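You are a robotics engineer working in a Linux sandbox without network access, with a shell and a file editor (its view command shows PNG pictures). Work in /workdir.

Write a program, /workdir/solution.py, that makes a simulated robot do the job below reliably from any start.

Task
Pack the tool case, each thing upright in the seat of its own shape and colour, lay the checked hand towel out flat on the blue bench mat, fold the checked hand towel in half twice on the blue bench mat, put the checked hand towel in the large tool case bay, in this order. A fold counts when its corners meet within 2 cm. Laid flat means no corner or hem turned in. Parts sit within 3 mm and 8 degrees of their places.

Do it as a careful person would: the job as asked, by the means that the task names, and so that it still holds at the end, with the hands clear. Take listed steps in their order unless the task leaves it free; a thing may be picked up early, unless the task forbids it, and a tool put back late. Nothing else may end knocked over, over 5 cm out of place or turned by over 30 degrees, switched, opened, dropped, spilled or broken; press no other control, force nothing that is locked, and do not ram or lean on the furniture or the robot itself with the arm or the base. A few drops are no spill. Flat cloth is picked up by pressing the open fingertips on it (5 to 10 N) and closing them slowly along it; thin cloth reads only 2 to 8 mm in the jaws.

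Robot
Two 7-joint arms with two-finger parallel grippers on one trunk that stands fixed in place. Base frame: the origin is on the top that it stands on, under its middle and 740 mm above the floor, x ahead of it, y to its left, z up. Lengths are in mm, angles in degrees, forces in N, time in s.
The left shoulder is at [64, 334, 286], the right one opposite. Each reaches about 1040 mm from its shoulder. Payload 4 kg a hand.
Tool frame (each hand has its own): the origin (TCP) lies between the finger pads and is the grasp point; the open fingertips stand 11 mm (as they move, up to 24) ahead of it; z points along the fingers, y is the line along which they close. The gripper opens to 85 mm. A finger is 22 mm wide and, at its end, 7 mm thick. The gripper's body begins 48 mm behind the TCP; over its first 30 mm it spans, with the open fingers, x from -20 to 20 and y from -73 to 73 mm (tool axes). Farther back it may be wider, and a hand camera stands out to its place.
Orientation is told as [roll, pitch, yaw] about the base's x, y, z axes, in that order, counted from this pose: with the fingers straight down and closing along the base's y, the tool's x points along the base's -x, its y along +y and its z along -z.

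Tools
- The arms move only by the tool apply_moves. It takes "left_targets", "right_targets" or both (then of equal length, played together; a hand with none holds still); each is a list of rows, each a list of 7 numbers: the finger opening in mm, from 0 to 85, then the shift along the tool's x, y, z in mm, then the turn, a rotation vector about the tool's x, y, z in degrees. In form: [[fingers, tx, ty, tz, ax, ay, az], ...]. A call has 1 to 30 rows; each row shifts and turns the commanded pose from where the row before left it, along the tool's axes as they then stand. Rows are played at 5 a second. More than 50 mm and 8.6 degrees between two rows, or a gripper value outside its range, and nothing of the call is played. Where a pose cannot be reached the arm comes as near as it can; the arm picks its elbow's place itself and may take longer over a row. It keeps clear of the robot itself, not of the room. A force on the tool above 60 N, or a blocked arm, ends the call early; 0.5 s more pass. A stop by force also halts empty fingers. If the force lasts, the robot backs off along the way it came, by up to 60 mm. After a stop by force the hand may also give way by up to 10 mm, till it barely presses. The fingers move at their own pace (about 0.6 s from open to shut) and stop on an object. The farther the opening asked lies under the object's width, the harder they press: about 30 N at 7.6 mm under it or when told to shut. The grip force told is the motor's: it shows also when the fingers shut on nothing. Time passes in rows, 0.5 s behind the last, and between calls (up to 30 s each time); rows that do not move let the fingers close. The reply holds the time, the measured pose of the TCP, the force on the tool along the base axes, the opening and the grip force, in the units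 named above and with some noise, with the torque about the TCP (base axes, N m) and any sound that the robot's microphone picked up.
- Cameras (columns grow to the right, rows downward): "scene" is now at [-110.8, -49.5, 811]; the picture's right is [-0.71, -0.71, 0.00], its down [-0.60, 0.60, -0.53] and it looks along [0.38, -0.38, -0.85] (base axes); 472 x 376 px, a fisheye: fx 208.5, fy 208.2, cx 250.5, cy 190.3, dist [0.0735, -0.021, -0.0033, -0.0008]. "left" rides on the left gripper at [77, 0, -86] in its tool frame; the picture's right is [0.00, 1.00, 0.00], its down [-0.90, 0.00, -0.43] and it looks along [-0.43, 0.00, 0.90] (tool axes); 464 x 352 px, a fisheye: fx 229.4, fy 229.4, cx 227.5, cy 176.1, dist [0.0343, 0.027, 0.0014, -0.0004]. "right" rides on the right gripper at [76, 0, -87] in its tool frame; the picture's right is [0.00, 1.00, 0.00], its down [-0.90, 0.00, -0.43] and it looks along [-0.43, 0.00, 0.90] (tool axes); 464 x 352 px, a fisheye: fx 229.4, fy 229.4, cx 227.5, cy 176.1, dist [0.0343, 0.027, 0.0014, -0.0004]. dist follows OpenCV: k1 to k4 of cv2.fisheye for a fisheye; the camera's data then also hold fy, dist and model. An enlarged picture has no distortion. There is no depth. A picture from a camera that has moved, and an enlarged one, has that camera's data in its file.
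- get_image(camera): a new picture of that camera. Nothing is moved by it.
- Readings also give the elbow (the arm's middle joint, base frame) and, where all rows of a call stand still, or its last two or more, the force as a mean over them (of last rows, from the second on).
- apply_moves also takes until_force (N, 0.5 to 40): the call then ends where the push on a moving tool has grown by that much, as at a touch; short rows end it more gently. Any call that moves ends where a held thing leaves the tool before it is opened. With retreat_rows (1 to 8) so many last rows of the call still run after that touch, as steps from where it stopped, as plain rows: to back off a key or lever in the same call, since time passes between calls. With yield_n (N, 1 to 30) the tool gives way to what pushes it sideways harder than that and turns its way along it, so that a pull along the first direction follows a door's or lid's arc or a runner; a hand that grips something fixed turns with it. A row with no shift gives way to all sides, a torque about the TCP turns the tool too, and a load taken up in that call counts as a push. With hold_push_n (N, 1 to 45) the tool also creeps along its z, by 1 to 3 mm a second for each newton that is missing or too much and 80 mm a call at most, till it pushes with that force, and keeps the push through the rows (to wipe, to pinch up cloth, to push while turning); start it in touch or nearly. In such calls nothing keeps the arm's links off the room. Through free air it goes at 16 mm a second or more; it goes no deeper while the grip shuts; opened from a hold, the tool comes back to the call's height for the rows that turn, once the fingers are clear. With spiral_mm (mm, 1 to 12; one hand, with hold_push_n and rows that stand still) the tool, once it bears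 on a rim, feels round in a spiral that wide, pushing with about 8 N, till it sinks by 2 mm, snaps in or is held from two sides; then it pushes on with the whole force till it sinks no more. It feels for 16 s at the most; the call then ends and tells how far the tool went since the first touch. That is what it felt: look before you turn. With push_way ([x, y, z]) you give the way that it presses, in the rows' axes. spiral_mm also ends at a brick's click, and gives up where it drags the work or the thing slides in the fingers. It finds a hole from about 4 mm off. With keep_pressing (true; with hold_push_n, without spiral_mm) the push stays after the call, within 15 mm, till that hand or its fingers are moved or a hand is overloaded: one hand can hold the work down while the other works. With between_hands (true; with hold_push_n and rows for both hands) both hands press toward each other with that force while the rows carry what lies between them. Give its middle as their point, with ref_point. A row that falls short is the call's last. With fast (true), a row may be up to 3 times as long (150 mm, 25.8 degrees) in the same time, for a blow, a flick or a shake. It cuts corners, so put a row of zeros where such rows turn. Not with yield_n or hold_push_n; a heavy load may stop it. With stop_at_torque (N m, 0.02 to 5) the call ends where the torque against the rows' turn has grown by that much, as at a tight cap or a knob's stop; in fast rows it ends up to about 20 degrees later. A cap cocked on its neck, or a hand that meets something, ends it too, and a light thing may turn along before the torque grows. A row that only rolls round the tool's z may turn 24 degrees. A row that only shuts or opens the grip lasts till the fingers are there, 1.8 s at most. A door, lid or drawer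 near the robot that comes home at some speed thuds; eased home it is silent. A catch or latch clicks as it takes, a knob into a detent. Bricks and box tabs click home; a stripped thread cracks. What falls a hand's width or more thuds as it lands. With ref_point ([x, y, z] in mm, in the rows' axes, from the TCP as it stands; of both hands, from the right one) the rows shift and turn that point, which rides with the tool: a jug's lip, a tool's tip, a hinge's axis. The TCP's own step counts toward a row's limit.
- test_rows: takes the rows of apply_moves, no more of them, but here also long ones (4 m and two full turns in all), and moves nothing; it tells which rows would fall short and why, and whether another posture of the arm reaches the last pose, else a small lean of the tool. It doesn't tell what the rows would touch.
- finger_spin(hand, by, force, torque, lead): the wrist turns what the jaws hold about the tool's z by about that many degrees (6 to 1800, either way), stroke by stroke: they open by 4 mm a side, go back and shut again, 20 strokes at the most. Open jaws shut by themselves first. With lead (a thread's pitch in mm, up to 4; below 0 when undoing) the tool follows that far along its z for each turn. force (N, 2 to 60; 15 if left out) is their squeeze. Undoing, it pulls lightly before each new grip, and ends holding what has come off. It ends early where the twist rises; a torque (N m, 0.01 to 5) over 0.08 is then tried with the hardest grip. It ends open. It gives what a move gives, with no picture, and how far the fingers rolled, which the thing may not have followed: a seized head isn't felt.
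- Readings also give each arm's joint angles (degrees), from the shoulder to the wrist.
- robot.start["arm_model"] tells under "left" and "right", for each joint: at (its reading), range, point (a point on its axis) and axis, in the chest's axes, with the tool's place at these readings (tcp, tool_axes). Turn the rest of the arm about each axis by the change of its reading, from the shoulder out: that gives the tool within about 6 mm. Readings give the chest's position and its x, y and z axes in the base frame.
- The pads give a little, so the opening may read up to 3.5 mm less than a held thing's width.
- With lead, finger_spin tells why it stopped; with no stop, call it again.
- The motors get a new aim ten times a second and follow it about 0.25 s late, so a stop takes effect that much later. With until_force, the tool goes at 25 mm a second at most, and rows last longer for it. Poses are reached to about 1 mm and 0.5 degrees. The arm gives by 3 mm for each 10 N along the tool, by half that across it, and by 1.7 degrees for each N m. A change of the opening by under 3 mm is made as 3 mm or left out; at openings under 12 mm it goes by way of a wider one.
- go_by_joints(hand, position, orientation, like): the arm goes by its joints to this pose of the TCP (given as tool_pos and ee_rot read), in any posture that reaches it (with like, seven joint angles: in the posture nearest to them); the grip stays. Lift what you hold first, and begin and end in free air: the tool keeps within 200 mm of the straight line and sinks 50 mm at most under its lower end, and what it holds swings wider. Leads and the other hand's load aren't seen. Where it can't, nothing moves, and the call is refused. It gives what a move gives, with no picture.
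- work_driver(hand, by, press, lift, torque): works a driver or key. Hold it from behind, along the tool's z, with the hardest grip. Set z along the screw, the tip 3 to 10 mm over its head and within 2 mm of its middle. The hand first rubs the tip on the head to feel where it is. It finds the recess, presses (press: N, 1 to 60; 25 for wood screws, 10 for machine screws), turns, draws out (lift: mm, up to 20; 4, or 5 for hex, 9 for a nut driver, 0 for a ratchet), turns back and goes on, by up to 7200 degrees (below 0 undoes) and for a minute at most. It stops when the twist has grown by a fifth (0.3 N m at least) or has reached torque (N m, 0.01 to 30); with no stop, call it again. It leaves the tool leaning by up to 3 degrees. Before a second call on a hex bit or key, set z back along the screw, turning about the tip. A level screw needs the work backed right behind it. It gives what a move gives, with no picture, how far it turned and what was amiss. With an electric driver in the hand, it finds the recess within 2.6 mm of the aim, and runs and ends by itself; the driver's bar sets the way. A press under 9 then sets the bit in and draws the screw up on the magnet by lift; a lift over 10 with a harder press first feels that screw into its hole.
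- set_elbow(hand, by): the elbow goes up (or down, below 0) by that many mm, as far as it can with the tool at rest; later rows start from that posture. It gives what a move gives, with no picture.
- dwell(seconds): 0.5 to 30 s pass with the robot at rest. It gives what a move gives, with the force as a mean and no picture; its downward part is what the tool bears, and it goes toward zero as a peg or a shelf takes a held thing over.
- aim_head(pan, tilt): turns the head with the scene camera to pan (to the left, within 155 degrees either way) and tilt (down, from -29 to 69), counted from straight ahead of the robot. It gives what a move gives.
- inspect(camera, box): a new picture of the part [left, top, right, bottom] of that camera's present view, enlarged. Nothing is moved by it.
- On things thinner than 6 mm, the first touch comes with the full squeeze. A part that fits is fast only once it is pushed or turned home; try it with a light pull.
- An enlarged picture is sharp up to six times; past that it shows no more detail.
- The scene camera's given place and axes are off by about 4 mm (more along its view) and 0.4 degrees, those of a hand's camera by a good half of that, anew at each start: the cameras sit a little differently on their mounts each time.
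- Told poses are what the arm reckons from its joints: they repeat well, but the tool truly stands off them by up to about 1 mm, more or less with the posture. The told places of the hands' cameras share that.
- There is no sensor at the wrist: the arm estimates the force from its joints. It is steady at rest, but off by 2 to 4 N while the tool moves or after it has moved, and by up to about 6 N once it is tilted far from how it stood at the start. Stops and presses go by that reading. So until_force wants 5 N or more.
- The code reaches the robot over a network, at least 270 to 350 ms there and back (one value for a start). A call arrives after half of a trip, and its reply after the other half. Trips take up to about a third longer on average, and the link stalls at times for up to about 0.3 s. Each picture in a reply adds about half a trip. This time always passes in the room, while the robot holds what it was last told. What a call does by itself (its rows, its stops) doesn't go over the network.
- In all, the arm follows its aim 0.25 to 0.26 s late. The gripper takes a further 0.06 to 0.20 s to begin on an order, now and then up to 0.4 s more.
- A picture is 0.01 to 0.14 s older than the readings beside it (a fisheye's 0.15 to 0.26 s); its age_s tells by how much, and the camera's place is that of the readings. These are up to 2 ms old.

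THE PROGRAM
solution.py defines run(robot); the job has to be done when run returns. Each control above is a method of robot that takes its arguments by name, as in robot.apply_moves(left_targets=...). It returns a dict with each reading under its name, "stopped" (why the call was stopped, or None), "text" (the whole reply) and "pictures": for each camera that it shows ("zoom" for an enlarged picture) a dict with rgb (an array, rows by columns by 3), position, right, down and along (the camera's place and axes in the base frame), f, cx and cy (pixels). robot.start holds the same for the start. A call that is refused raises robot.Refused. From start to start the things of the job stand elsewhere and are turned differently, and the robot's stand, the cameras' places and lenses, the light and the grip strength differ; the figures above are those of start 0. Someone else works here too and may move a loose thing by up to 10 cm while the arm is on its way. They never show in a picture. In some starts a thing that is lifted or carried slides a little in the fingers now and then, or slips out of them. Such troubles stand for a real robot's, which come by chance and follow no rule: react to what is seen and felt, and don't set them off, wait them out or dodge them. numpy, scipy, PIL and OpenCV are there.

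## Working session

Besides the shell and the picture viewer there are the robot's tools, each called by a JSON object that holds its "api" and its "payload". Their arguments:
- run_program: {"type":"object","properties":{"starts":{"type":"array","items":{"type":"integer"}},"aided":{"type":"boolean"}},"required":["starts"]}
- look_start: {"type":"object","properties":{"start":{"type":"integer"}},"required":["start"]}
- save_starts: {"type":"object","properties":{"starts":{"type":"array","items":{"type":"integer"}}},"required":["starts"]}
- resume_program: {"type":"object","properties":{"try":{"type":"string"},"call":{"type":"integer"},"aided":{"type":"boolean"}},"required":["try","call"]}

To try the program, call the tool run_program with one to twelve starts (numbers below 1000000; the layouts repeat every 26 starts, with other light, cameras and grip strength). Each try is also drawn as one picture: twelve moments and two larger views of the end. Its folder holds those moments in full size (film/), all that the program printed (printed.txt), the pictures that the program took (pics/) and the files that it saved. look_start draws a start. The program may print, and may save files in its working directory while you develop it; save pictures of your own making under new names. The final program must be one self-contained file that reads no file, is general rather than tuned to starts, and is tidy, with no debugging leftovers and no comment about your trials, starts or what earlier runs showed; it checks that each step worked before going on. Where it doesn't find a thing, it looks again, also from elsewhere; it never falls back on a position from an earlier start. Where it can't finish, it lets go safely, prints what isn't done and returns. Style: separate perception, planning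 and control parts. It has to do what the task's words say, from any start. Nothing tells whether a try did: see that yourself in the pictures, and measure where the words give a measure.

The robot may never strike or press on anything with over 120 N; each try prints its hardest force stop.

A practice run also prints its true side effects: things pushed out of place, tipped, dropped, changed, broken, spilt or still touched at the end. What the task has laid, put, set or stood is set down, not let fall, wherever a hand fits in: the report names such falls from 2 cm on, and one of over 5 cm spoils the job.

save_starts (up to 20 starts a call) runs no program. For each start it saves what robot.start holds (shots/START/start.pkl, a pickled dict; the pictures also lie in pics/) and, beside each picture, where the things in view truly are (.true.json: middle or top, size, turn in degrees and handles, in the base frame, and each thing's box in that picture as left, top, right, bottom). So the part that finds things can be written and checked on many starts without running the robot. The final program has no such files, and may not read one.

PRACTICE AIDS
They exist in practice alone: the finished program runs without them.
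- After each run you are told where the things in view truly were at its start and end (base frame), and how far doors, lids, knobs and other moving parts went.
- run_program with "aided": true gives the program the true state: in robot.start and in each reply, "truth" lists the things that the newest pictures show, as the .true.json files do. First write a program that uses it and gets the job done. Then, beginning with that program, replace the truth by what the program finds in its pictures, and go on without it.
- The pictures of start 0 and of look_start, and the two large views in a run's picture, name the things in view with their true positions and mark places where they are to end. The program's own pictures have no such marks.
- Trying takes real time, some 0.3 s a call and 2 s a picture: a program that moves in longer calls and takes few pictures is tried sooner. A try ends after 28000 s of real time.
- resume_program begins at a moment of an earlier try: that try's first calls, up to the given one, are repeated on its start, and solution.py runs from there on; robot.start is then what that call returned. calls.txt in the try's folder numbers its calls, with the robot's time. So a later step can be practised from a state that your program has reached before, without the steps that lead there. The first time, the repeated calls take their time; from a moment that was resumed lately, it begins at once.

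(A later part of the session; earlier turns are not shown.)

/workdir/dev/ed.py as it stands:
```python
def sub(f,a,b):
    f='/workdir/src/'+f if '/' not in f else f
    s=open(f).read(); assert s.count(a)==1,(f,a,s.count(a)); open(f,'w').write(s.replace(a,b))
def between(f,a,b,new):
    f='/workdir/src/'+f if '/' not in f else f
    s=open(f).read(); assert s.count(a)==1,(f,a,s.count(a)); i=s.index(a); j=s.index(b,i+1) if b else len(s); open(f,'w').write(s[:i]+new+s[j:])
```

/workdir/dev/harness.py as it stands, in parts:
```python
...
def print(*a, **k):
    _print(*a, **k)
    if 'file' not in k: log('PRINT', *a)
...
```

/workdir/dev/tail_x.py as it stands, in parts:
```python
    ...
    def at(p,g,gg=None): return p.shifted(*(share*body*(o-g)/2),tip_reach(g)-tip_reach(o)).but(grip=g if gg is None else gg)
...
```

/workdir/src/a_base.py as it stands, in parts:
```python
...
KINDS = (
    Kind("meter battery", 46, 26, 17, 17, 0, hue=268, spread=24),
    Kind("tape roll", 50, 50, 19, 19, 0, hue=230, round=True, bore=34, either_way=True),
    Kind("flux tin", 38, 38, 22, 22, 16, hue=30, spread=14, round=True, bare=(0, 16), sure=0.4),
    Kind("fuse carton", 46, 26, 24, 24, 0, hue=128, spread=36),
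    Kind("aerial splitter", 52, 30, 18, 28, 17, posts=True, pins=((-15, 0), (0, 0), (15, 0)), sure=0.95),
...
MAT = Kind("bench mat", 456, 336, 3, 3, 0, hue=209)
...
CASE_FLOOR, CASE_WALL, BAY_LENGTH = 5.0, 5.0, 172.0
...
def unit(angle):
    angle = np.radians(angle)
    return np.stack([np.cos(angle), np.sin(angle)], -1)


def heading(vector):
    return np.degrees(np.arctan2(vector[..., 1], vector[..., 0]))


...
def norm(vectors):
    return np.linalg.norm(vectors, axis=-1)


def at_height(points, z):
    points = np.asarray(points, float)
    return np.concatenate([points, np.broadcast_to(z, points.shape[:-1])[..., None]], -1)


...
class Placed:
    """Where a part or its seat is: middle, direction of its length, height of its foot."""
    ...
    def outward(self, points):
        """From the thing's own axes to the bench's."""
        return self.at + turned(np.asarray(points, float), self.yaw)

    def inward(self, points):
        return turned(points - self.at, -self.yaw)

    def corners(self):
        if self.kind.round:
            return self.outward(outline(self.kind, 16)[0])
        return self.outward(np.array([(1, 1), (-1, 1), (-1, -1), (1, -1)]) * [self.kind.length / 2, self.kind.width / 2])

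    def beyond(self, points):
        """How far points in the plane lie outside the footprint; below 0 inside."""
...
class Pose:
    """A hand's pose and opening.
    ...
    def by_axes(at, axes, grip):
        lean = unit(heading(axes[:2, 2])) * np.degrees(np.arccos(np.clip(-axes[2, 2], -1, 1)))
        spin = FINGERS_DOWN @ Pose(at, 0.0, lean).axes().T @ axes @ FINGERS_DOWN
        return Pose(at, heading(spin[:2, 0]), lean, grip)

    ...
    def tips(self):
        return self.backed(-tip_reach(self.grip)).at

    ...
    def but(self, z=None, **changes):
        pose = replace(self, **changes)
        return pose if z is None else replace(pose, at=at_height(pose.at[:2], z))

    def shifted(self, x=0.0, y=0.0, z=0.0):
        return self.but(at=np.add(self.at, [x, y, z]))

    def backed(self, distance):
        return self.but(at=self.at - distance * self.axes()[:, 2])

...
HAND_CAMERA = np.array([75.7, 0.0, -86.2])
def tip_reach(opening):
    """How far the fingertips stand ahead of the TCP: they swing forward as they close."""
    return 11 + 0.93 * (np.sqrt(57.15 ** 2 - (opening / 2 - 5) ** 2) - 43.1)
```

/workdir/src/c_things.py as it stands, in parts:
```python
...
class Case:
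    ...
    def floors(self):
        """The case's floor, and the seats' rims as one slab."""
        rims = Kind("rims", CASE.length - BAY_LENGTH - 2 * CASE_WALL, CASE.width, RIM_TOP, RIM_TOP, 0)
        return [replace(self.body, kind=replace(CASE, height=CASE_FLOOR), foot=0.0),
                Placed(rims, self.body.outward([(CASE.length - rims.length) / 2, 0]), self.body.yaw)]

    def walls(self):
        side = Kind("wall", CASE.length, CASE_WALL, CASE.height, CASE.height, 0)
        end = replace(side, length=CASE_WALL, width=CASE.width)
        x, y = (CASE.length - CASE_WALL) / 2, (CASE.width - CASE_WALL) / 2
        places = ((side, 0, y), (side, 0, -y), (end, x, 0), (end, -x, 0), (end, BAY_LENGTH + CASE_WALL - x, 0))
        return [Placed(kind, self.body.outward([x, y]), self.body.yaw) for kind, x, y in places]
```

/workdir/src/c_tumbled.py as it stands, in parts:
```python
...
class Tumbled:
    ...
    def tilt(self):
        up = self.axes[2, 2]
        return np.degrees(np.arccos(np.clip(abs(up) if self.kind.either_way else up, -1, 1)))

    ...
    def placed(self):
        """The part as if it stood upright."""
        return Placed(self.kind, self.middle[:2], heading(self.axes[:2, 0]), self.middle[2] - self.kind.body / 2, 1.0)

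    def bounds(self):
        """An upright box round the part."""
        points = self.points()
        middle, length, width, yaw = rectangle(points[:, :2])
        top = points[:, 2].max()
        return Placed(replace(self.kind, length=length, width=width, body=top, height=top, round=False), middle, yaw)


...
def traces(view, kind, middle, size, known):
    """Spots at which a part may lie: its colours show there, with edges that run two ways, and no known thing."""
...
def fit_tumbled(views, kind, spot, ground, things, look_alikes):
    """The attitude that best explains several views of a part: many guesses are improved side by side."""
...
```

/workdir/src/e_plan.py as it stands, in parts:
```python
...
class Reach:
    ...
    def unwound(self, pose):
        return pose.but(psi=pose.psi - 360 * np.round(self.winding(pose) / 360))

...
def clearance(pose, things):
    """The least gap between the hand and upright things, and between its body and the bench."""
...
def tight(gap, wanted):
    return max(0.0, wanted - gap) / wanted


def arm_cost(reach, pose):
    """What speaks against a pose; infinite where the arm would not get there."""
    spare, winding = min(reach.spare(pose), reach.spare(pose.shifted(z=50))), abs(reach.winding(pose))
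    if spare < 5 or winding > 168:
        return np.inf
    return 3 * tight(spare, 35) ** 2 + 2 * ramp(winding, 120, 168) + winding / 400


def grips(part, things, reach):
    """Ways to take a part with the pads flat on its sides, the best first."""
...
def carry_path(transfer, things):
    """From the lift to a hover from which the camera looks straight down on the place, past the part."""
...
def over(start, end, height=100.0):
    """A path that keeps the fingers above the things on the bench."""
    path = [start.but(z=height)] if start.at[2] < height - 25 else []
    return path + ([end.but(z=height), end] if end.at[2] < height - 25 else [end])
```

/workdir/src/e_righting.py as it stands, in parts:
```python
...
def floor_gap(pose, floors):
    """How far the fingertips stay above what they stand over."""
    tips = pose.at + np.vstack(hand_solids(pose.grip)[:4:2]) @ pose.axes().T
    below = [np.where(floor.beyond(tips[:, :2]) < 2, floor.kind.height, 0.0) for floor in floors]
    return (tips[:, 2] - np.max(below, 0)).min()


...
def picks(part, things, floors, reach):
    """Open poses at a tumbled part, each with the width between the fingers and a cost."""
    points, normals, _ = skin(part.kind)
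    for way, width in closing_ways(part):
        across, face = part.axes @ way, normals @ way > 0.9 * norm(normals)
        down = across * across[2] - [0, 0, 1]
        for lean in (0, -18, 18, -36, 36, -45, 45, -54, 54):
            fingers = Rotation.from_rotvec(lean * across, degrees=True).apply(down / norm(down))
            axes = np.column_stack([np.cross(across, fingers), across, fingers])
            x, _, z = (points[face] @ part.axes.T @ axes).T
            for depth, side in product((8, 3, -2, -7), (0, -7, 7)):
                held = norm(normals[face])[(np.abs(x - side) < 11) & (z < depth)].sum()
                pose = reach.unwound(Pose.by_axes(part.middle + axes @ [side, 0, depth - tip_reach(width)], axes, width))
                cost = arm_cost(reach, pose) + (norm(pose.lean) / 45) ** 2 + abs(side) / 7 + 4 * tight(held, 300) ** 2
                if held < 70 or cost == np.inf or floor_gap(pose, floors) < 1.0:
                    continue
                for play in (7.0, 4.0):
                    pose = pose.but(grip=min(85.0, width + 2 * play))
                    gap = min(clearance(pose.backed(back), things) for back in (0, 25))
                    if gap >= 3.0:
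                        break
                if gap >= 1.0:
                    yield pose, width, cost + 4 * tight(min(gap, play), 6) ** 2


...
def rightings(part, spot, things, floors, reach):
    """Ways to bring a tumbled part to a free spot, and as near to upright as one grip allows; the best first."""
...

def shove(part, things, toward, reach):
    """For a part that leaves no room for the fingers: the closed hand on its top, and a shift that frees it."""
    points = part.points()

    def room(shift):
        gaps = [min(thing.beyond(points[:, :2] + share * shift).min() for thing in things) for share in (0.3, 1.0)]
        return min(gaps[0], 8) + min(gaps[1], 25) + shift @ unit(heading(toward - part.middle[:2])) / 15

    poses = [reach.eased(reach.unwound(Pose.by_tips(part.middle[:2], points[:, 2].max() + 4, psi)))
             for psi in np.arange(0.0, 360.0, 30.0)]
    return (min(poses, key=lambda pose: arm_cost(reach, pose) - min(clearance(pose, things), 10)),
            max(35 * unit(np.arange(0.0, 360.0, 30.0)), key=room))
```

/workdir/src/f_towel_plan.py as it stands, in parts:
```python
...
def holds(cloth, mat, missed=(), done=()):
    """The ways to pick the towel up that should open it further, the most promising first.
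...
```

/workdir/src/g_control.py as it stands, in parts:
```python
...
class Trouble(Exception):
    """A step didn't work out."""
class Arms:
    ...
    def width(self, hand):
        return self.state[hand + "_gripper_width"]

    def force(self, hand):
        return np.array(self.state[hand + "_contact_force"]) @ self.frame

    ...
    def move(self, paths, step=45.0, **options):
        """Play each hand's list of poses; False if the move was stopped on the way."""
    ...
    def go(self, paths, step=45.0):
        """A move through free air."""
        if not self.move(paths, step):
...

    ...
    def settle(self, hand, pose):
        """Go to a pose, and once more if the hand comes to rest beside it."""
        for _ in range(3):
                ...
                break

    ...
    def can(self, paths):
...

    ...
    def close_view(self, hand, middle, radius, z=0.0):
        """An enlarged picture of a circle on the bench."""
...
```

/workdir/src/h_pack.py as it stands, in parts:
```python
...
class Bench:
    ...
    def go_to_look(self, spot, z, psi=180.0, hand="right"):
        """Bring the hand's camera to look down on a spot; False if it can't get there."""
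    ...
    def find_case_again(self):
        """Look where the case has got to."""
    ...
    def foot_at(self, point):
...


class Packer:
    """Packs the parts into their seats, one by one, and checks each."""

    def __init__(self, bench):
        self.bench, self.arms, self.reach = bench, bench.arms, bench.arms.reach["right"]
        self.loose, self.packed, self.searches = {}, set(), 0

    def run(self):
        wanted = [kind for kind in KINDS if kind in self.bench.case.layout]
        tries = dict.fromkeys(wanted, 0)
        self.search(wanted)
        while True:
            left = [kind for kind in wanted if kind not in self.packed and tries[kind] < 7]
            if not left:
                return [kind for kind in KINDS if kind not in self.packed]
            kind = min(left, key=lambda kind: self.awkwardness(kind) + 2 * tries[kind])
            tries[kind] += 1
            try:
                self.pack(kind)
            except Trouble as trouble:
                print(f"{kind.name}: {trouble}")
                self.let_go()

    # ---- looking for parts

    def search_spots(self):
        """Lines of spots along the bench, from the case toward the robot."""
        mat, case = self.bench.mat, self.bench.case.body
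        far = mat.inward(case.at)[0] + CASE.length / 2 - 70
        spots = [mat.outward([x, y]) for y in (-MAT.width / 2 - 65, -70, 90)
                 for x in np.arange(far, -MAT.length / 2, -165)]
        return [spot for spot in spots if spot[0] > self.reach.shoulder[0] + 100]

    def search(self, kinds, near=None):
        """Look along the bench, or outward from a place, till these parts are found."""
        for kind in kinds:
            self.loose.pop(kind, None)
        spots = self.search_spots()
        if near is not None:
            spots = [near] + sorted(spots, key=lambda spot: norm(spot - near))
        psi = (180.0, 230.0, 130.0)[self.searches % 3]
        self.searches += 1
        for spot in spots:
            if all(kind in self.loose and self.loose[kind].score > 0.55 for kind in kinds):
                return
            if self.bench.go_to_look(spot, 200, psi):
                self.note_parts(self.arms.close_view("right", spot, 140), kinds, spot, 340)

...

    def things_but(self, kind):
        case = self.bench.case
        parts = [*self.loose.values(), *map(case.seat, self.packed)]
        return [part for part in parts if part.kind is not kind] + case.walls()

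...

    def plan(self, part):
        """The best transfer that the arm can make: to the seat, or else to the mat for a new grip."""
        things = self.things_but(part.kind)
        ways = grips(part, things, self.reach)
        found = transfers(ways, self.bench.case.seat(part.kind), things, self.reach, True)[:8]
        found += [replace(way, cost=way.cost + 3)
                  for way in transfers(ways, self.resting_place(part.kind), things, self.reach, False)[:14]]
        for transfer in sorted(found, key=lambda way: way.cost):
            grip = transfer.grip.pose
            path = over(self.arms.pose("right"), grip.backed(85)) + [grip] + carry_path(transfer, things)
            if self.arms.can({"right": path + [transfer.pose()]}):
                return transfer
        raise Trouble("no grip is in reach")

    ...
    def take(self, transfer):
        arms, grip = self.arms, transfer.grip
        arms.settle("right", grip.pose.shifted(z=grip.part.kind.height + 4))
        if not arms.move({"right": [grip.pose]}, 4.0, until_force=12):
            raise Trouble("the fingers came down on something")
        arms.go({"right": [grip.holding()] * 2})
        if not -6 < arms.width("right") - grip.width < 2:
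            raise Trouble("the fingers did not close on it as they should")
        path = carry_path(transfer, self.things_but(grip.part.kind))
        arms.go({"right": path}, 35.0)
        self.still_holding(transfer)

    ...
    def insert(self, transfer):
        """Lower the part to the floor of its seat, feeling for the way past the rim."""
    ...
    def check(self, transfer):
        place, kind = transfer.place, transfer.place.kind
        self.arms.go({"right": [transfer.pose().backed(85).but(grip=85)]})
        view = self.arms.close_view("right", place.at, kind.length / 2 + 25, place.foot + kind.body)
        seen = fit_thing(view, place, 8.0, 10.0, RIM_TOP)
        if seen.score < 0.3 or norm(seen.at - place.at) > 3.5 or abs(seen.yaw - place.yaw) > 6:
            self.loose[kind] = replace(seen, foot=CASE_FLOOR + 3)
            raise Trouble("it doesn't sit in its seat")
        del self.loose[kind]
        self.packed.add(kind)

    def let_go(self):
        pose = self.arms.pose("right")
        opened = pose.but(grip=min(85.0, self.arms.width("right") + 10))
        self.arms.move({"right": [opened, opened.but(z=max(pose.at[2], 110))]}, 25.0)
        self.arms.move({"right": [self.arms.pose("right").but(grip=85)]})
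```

```bash
cd /workdir; python3 - <<'E'
import sys; sys.path.insert(0,'dev')
from ed import *
between('src/e_righting.py','            for depth, side in product','                for play in','''            for side, less in product((0, -7, 7), (0, 4, 8, 12)):
                pose = reach.unwound(Pose.by_axes(part.middle + axes @ [side, 0, 8 - tip_reach(width)], axes, width))
                back = less + min(floor_gap(pose, floors) - 1.5, 0) / fingers[2]
                pose = pose.backed(back)
                held = norm(normals[face])[(np.abs(x - side) < 11) & (z < 8 - back)].sum()
                cost = arm_cost(reach, pose) + (norm(pose.lean) / 45) ** 2 + abs(side) / 7 + 4 * tight(held, 300) ** 2
                if held < 70 or cost == np.inf:
                    continue
''')
sub('src/e_righting.py','clearance(pose.backed(back), things) for back in (0, 25))','clearance(pose.backed(away), things) for away in (0, 25))')
between('src/h_pack.py','class Packer:','    # ---- looking for parts','''class Packer:
    """Packs the parts into their seats, one by one, and checks each.

    A part is loose (it stands upright at a known place), astray (it was last near a spot, in any attitude) or packed.
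    """

    def __init__(self, bench):
        self.bench, self.arms, self.reach = bench, bench.arms, bench.arms.reach["right"]
        self.loose, self.astray, self.packed = {}, {}, set()
        self.rescuer = Rescuer(self)
        self.look_ways = cycle((180.0, 230.0, 130.0))

    def run(self):
        wanted = [kind for kind in KINDS if kind in self.bench.case.layout]
        tries = dict.fromkeys(wanted, 0)
        self.search(wanted)
        while left := [kind for kind in wanted if kind not in self.packed and tries[kind] < 14]:
            kind = min(left, key=lambda kind: self.awkwardness(kind) + 2 * tries[kind])
            tries[kind] += 1
            try:
                (self.rescuer.step if kind in self.astray else self.pack)(kind)
            except Trouble as trouble:
                print(f"{kind.name}: {trouble}")
                in_hand = Placed(kind, self.arms.pose("right").at[:2])
                self.astray[kind] = self.astray.get(kind) or self.loose.pop(kind, in_hand)
                self.let_go()

''')
sub('src/h_pack.py','''        psi = (180.0, 230.0, 130.0)[self.searches % 3]
        self.searches += 1
''','''        psi = next(self.look_ways)
''')
between('src/h_pack.py','    def things_but','    def plan(self, part)','''    def parts_but(self, kind):
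        parts = {**self.loose, **self.astray, **{other: self.bench.case.seat(other) for other in self.packed}}
        return [part for other, part in parts.items() if other is not kind]

    def things_but(self, kind):
        return self.parts_but(kind) + self.bench.case.walls()

    def awkwardness(self, kind):
        """Fallen parts go first, then low ones, so that the fingers pass over them later; hemmed-in ones wait."""
        if kind in self.astray:
            return -10.0
        if kind not in self.loose:
            return 30.0
        ways = grips(self.loose[kind], self.things_but(kind), self.reach)
        return 0.7 * KINDS.index(kind) + (ways[0].cost if ways else 25.0)

    def resting_place(self, kind):
        """A free spot on the mat, where a part can be gripped anew."""
        things = self.things_but(kind)
        return max((Placed(kind, self.bench.mat.outward([x, y]), 0.0, MAT.height) for x in (120, 40) for y in (0, 80)),
                   key=lambda spot: min(100.0, *(thing.beyond(spot.at) for thing in things)))

''')
sub('src/h_pack.py','''        path = carry_path(transfer, self.things_but(grip.part.kind))
        arms.go({"right": path}, 35.0)
''','''        del self.loose[grip.part.kind]
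        arms.go({"right": carry_path(transfer, self.things_but(grip.part.kind))}, 35.0)
''')
sub('src/h_pack.py','''            self.loose[kind] = replace(seen, foot=CASE_FLOOR + 3)
''','')
between('src/h_pack.py','    def let_go(self):',None,'''    def let_go(self):
        """Open the fingers a little and draw them back; what they still hold is first brought down."""
        arms = self.arms
        if arms.holds("right"):
            arms.move({"right": [arms.pose("right").but(z=15)]}, 4.0, until_force=7)
        opened = arms.pose("right").but(grip=min(85.0, arms.width("right") + 8))
        arms.move({"right": [opened] + over(opened.backed(20), opened.backed(20).but(z=max(opened.at[2], 110)))}, 25.0)
        arms.move({"right": [arms.pose("right").but(grip=85)]})


class Rescuer:
    """Finds a part that is astray, and stands it upright on the mat, a quarter turn at a time."""

    def __init__(self, packer):
        self.packer, self.bench, self.arms, self.reach = packer, packer.bench, packer.arms, packer.reach

    def step(self, kind):
        packer, bench = self.packer, self.bench
        part = self.locate(kind)
        packer.astray[kind], things = part.bounds(), packer.things_but(kind)
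        upright, seat = part.placed(), bench.case.seat(kind)
        stands = part.tilt() < 7 and upright.foot < bench.foot_at(upright.at) + 3.5
        if stands and norm(upright.at - seat.at) < 3:
            del packer.astray[kind]
            return packer.packed.add(kind)
        if stands and bench.mat.beyond(upright.corners()).max() < 0 \\
                and min(thing.beyond(upright.at) for thing in things) > kind.length / 2 + 35:
            del packer.astray[kind]
            packer.loose[kind] = replace(upright, foot=MAT.height)
            return
        ways = rightings(part, packer.resting_place(kind), things, [bench.mat, *bench.case.floors()], self.reach)
        for way in ways[:40:4]:
            path = over(self.arms.pose("right"), way.pick.backed(70)) + [way.pick] + righting_path(part, way, things)
            if self.arms.can({"right": path + [way.put]}):
                return self.right(part, way, things)
        self.shove(part, things)

    # ---- finding it

    def locate(self, kind):
        """Look where the part was last, then farther off, and examine each trace of it."""
        packer, bench, arms = self.packer, self.bench, self.arms
        last, seat = packer.astray[kind].at, bench.case.seat(kind)
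        examined = []
        for spot in [last, last] + sorted(packer.search_spots(), key=lambda spot: norm(spot - last)):
            if not bench.go_to_look(spot, 200, next(packer.look_ways)):
                continue
            view = arms.close_view("right", spot, 170, 20)
            spots = traces(view, kind, spot, 400, packer.parts_but(kind) + self.look_alikes(kind))
            spots += [place for place in (last, seat.at) if norm(place - spot) < 120]
            guesses = [self.fit([view], kind, place) for place in spots if bench.mat.inward(place)[1] < MAT.width / 2]
            for guess in sorted(guesses, key=lambda guess: -guess.score)[:3]:
                if guess.score > 0.5 and all(norm(guess.middle - part.middle) > 25 for part in examined):
                    examined.append(self.examine(guess))
                    if examined[-1].score > 1.05:
                        break
            best = max(examined, key=lambda part: part.score, default=None)
            if best and best.score > kind.sure:
                return best
        raise Trouble("it is not to be seen")

    def look_alikes(self, kind):
        """Empty seats and other parts that have this part's colour."""
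        packer, case = self.packer, self.bench.case
        seats = [replace(case.seat(other), kind=replace(other, body=0)) for other in case.layout if other not in packer.packed]
        return [thing for thing in seats + packer.parts_but(kind) if thing.kind.hue == kind.hue]

    def fit(self, views, kind, spot):
        ground = min(self.bench.foot_at(spot + offset) for offset in 15 * unit(np.arange(0, 360, 90)))
        return fit_tumbled(views, kind, spot, ground, self.packer.things_but(kind), self.look_alikes(kind))

    def examine(self, guess):
        """Look at a part from above and from four sides."""
        spot, views = guess.middle[:2], []
        for turn, off, z in ((315, 125, 85), (225, 125, 85), (180, 0, 110), (135, 125, 85), (45, 125, 85)):
            psi = turn + heading(spot - self.reach.shoulder[:2])
            if self.bench.go_to_look(spot + (HAND_CAMERA[0] - off) * unit(psi), z, psi):
                views.append(self.arms.close_view("right", spot, 75, 20))
        return self.fit(views, guess.kind, spot) if len(views) > 2 else replace(guess, score=0.0)

    # ---- moving it

    def right(self, part, way, things):
        arms, astray = self.arms, self.packer.astray
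        arms.go({"right": over(arms.pose("right"), way.pick.backed(70))})
        arms.settle("right", way.pick.backed(45))
        if not arms.move({"right": [way.pick]}, 4.0, until_force=12) and norm(arms.pose("right").at - way.pick.at) > 4:
            raise Trouble("the fingers came down on something")
        arms.go({"right": [arms.pose("right").but(grip=way.put.grip)] * 2})
        if not -6 < arms.width("right") - way.width < 6:
            self.release(way.pick.grip)
            raise Trouble("the fingers did not close on it as they should")
        del astray[part.kind]
        arms.go({"right": righting_path(part, way, things)}, 30.0)
        if not arms.holds("right"):
            raise Trouble("it slipped out")
        astray[part.kind] = way.after.bounds()
        arms.move({"right": [way.put.shifted(z=-4)]}, 2.5, until_force=7)
        self.release(way.width + 10)

    def release(self, opening):
        opened = self.arms.pose("right").but(grip=opening)
        self.arms.go({"right": [opened, opened, opened.backed(45), opened.backed(45).but(z=110)]}, 20.0)
        self.arms.go({"right": [self.arms.pose("right").but(grip=85)]})

    def shove(self, part, things):
        """Slide the part clear with the fingertips on its top, or in its hole."""
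        arms = self.arms
        pose, shift = shoving(part, things, self.bench.mat.at, self.reach)
        arms.go({"right": over(arms.pose("right"), pose.shifted(z=15))})
        touched = not arms.move({"right": [pose.shifted(z=part.middle[2] - pose.tips()[2])]}, 3.0, until_force=7)
        arms.move({"right": [arms.pose("right").shifted(*shift)]}, 5.0, **(dict(hold_push_n=8) if touched else dict(until_force=9)))
        arms.go({"right": [arms.pose("right").but(z=110), arms.pose("right").but(z=110, grip=85)]})
        self.packer.astray[part.kind] = replace(part, middle=part.middle + at_height(shift, 0)).bounds()
        self.bench.find_case_again()
''')
sub('src/e_righting.py','def shove(','''def righting_path(part, way, things):
    """From the grip straight up, over to the spot while the part turns, and down to just above it."""
    line = part.middle[:2] + np.outer(np.linspace(0, 1, 20), way.after.middle[:2] - part.middle[:2])
    below = [thing.foot + thing.kind.height for thing in things if thing.beyond(line).min() < 130]
    height = max(below + [MAT.height]) + 8 + np.hypot(part.kind.length, part.kind.height) / 2
    return [way.pick.but(grip=way.put.grip).shifted(z=max(height - part.middle[2], 10)),
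            way.put.shifted(z=height - way.after.middle[2]), way.put.shifted(z=10)]


def shoving(''')
sub('src/g_control.py','''    def force(self, hand):''','''    def holds(self, hand):
        return self.state[hand + "_gripper_force"] > 5 and self.width(hand) > self.grip[hand] + 3

    def force(self, hand):''')
E
grep -n "def holds\|\.holds(" src/*.py; cat src/i_towel.py
```

```text
src/f_towel_plan.py:49:def holds(cloth, mat, missed=(), done=()):
src/g_control.py:40:    def holds(self, hand):
src/h_pack.py:314:        if arms.holds("right"):
src/h_pack.py:405:        if not arms.holds("right"):


# =============================================================================
# The job: spreading, folding and stowing the towel
# =============================================================================

class TowelHands:
    """Looks at the towel, pinches it and lets it go."""

    def __init__(self, bench):
        self.bench, self.arms = bench, bench.arms
        self.far_side = bench.mat.at[1] + MAT.width / 2 + 190

    def find(self):
        """Find the towel in a wide picture, from over the mat or from beside it."""
        mat = self.bench.mat
        for offset in ((230, 200), (60, 100), (230, -100), (400, 200), (-100, 200)):
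            if self.bench.go_to_look(mat.outward(offset), 350):
                cloth = Cloth.find(self.arms.wide_view("right"), mat.outward([100, 70]), 900, mat)
                if cloth and cloth.spread > 0.08:
                    return cloth.middle, 170.0
        raise Trouble("the towel is not to be seen")

    def look(self, middle=None, radius=280.0):
        """The whole towel from above, with the hands out of the way."""
        self.bench.park("left")
        for _ in range(4):
            if middle is None:
                middle, radius = self.find()
            psi, cloth = 270 if radius > 180 else 180, None
            spot = np.minimum(middle + 0.2 * radius * unit(psi), [np.inf, self.far_side - 110])
            if self.bench.go_to_look(spot, 340, psi):
                view = self.arms.close_view("right", middle, radius + 20)
                cloth = Cloth.find(view, middle, 2 * radius + 120, self.bench.mat)
            if cloth and cloth.whole:
                self.far_side = max(self.far_side, cloth.outline[:, 1].max() - 40)
                return cloth
            middle, radius = (cloth.middle, min(300.0, radius + 60)) if cloth else (None, None)
        raise Trouble("the towel can't be seen whole")

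    def pinch_pose(self, pinch, flip=0):
        z = self.bench.foot_at(pinch.at) + tip_reach(pinch.opening) + 2
        return Pose(at_height(pinch.at, z), pinch.ridge + flip, grip=pinch.opening)

    def has_room(self, pose):
        points = pose.at + np.vstack(hand_solids(pose.grip)) @ pose.axes().T
        things = self.bench.case.walls() + [self.bench.case.seat(kind) for kind in self.bench.case.layout]
        return max(points[:, 1].max(), pose.at[1] + 60) < self.far_side and clearance(pose, things) > 3

    def hover(self, poses):
        """The right hand goes first, since it stands over the towel."""
        arms = self.arms
        poses = {hand: arms.reach[hand].unwound(pose) for hand, pose in poses.items()}
        arms.go({"right": [poses["right"].backed(90)]})
        arms.raise_elbow("right")
        if "left" in poses:
            arms.tuck_left_elbow()
            arms.go({"left": [poses["left"].backed(90)]})
            arms.tuck_left_elbow()

    def correction(self, hand, pinch):
        """How far a pinch's tip lies from where it was seen before, by a look from close by."""
        tip = pinch.tip
        cloth = Cloth.find(self.arms.close_view(hand, tip.at, 75), tip.at, 200, self.bench.mat)
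        shifts = [other.at - tip.at for other in cloth.tips if other.inward @ tip.inward > 0.7] if cloth else []
        shift = min(shifts, key=norm, default=None)
        if shift is not None and norm(shift) < 22:
            return shift
        if cloth and cloth.covers(pinch.at[None])[0] and cloth.turned_in(pinch.at) < 40:
            return np.zeros(2)
        raise Trouble("it is not where it was")

    def sighted(self, hand, hold):
        """The hold, by its edge as the hand's camera sees it from close by."""
        cloth = Cloth.find(self.arms.close_view(hand, hold.edge, 60), hold.edge, 160, self.bench.mat, 6.0)
        depth = cloth.depth_to_edge(hold.edge, hold.inward) if cloth else None
        if depth is None or abs(depth) > 15:
            raise Trouble("its edge is not where it was")
        return replace(hold, edge=hold.edge + depth * hold.inward)

    def touch(self, poses):
        """Bring the open fingertips down on the cloth."""
        poses = {hand: self.arms.reach[hand].unwound(pose) for hand, pose in poses.items()}
        self.arms.go({hand: [pose.shifted(z=22)] for hand, pose in poses.items()})
        self.arms.move({hand: [pose.shifted(z=-1)] for hand, pose in poses.items()}, 5.0, until_force=10)

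    def pinch(self, poses):
        """Press lightly and close along the cloth, which takes up one layer or an edge."""
        arms = self.arms
        self.touch(poses)
        arms.move({hand: [arms.pose(hand)] * 4 + [arms.pose(hand).but(grip=0)] * 3 for hand in poses}, hold_push_n=7)
        self.still_holding(poses)

    def press(self, poses, push):
        """Pin the cloth under the open fingertips."""
        self.touch(poses)
        self.arms.move({hand: [self.arms.pose(hand)] * 4 for hand in poses}, hold_push_n=push, keep_pressing=True)

    def gather(self, hand, push, inward=np.zeros(2)):
        """Close the pressed fingers slowly; the finger that stands inward stays there."""
        pose = self.arms.pose(hand)
        rows = [pose.opened(grip, inward) for grip in np.linspace(pose.grip, 12, int(pose.grip / 5) - 1)]
        self.arms.move({hand: [pose] * 3 + rows + [rows[-1].but(grip=0)] * 3}, hold_push_n=push)
        self.still_holding([hand])

    def lift_off(self, hands):
        for _ in range(2):
            if self.arms.move({hand: [self.arms.pose(hand).but(z=120)] for hand in hands}, 25.0):
                break

    def still_holding(self, hands):
        if any(self.arms.width(hand) < 1.5 for hand in hands):
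            raise Trouble("the fingers hold no cloth")

    def in_reach(self, hand, path):
        return [self.arms.reach[hand].eased(pose, 12.0) for pose in path]

    def carry(self, paths, step):
        self.arms.go({hand: self.in_reach(hand, path) for hand, path in paths.items()}, step)
        self.still_holding(paths)

    def lay(self, ends, laying, step=20.0):
        """Lift what is pinched, lay it down, and let it go."""
        paths = {hand: laying.path(self.arms.pose(hand), end) for hand, end in ends.items()}
        self.carry({hand: path[:3] for hand, path in paths.items()}, step)
        self.arms.rest()
        self.carry({hand: path[3:6] for hand, path in paths.items()}, 14.0)
        self.carry({hand: path[6:] for hand, path in paths.items()}, step)
        self.release(ends)

    def release(self, hands):
        """Open and withdraw; a leaning hand keeps its lower finger still, then draws it from under the cloth."""
        opening, leaving = {}, {}
        for hand in hands:
            pose = self.arms.pose(hand)
            _, across, along = pose.axes().T
            upper = across * np.clip(2.5 * across[2], -1, 1)
            opening[hand] = [pose.shifted(*(upper * grip / 2)).but(grip=grip) for grip in (17.0, 34.0, 34.0)]
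            clear = opening[hand][-1].shifted(*(-35 * upper[:2] - 12 * along[:2]), 35 - 20 * norm(upper))
            leaving[hand] = [clear, clear.but(z=max(clear.at[2], 130))]
        self.arms.move(opening)
        for _ in range(2):
            if self.arms.move(leaving, 22.0):
                break

    def give_up(self):
        """Set down on the mat whatever is still held, and open the hands."""
        arms, mat = self.arms, self.bench.mat
        shut = {hand: arms.pose(hand) for hand in HANDS if arms.grip[hand] == 0}
        if any(arms.width(hand) > 1.5 and pose.at[2] > 60 for hand, pose in shut.items()):
            middle = np.mean([pose.at[:2] for pose in shut.values()], 0)
            shift = mat.outward([0, 60]) - middle
            arms.move({hand: [pose.shifted(z=40), pose.shifted(*shift, 40)] for hand, pose in shut.items()}, 25.0)
            arms.move({hand: self.in_reach(hand, [pose.shifted(*shift).but(z=50)]) for hand, pose in shut.items()}, 25.0)
        self.release([hand for hand in HANDS if hand in shut or arms.pose(hand).at[2] < 100] or ["right"])


class Spreader:
    """Opens the towel out by hanging it from its corners and laying it down again."""

    def __init__(self, hands):
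        self.hands, self.bench, self.arms = hands, hands.bench, hands.arms
        self.missed, self.done = [], []

    def run(self, cloth, loose=()):
        """Move the towel once; tells where it should then lie. If it is folded, loose tells the ways to its corners."""
        slides = sliding(cloth, self.bench.mat)
        if slides:
            return self.slide(slides)
        choices = holds(cloth, self.bench.mat, self.missed, self.done)
        hold, poses, ends, laying = self.plan((peelings(cloth, loose) if loose else []) + choices)
        self.missed += [pinch.tip.at for pinch in hold.pinches if pinch.tip]
        self.hands.hover(poses)
        shifts = {hand: self.hands.correction(hand, pinch) if pinch.tip else np.zeros(2)
                  for hand, pinch in zip(poses, hold.pinches)}
        self.hands.pinch({hand: pose.shifted(*shifts[hand]) for hand, pose in poses.items()})
        self.hands.lay(ends, laying, 30.0)
        self.missed, self.done = [], self.done + [hold.name]
        return np.mean([end.at[:2] for end in ends.values()], 0) + laying.hang / 2 * laying.trailing

    def plan(self, choices):
        """The most promising hold that the arms can make, with the hands' poses at its start and its end."""
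        for hold in choices:
            hold = replace(hold, pinches=sorted(hold.pinches, key=lambda pinch: pinch.at @ [1, -0.5]))
            places, laying = spreading(hold, self.bench.mat)
            turn = wrap(heading(laying.trailing) - heading(hold.body))
            poses, ends, paths = {}, {}, {}
            for hand, pinch, place in zip(HANDS[-len(places):], hold.pinches, places):
                reach, options = self.arms.reach[hand], []
                for flip in (0, 180):
                    pose = reach.unwound(self.hands.pinch_pose(pinch, flip))
                    end = Pose.by_tips(place, MAT.height, pose.psi + turn)
                    path = self.hands.in_reach(hand, laying.path(pose, end))
                    winding = max(abs(reach.winding(step)) for step in path)
                    if arm_cost(reach, pose) < np.inf and winding < 168 and self.hands.has_room(pose):
                        options.append((max(arm_cost(reach, pose), winding / 100), pose, end, path))
                if options:
                    _, poses[hand], ends[hand], paths[hand] = min(options, key=lambda option: option[0])
            if len(poses) == len(places) and self.arms.can(
                    {hand: [poses[hand].but(z=110), poses[hand]] + paths[hand] for hand in poses}):
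                return hold, poses, ends, laying
        raise Trouble("no hold on it is in reach")

    def slide(self, slides):
        """Draw the towel onto the mat under the fingertips; what is turned under at its far side rolls out."""
        arms = self.arms
        poses = {hand: Pose.by_tips(start, MAT.height + 2, 180.0, grip=16.0) for hand, (start, _) in slides.items()}
        self.hands.hover(poses)
        self.hands.touch(poses)
        rows = {}
        for hand, (start, end) in slides.items():
            pose = arms.pose(hand)
            rows[hand] = [pose] * 3 + self.hands.in_reach(hand, [pose.shifted(*step) for step in np.linspace(0, end - start, 7)])
        arms.move(rows, 14.0, hold_push_n=6)
        self.hands.lift_off(slides)
        return self.bench.mat.at
```

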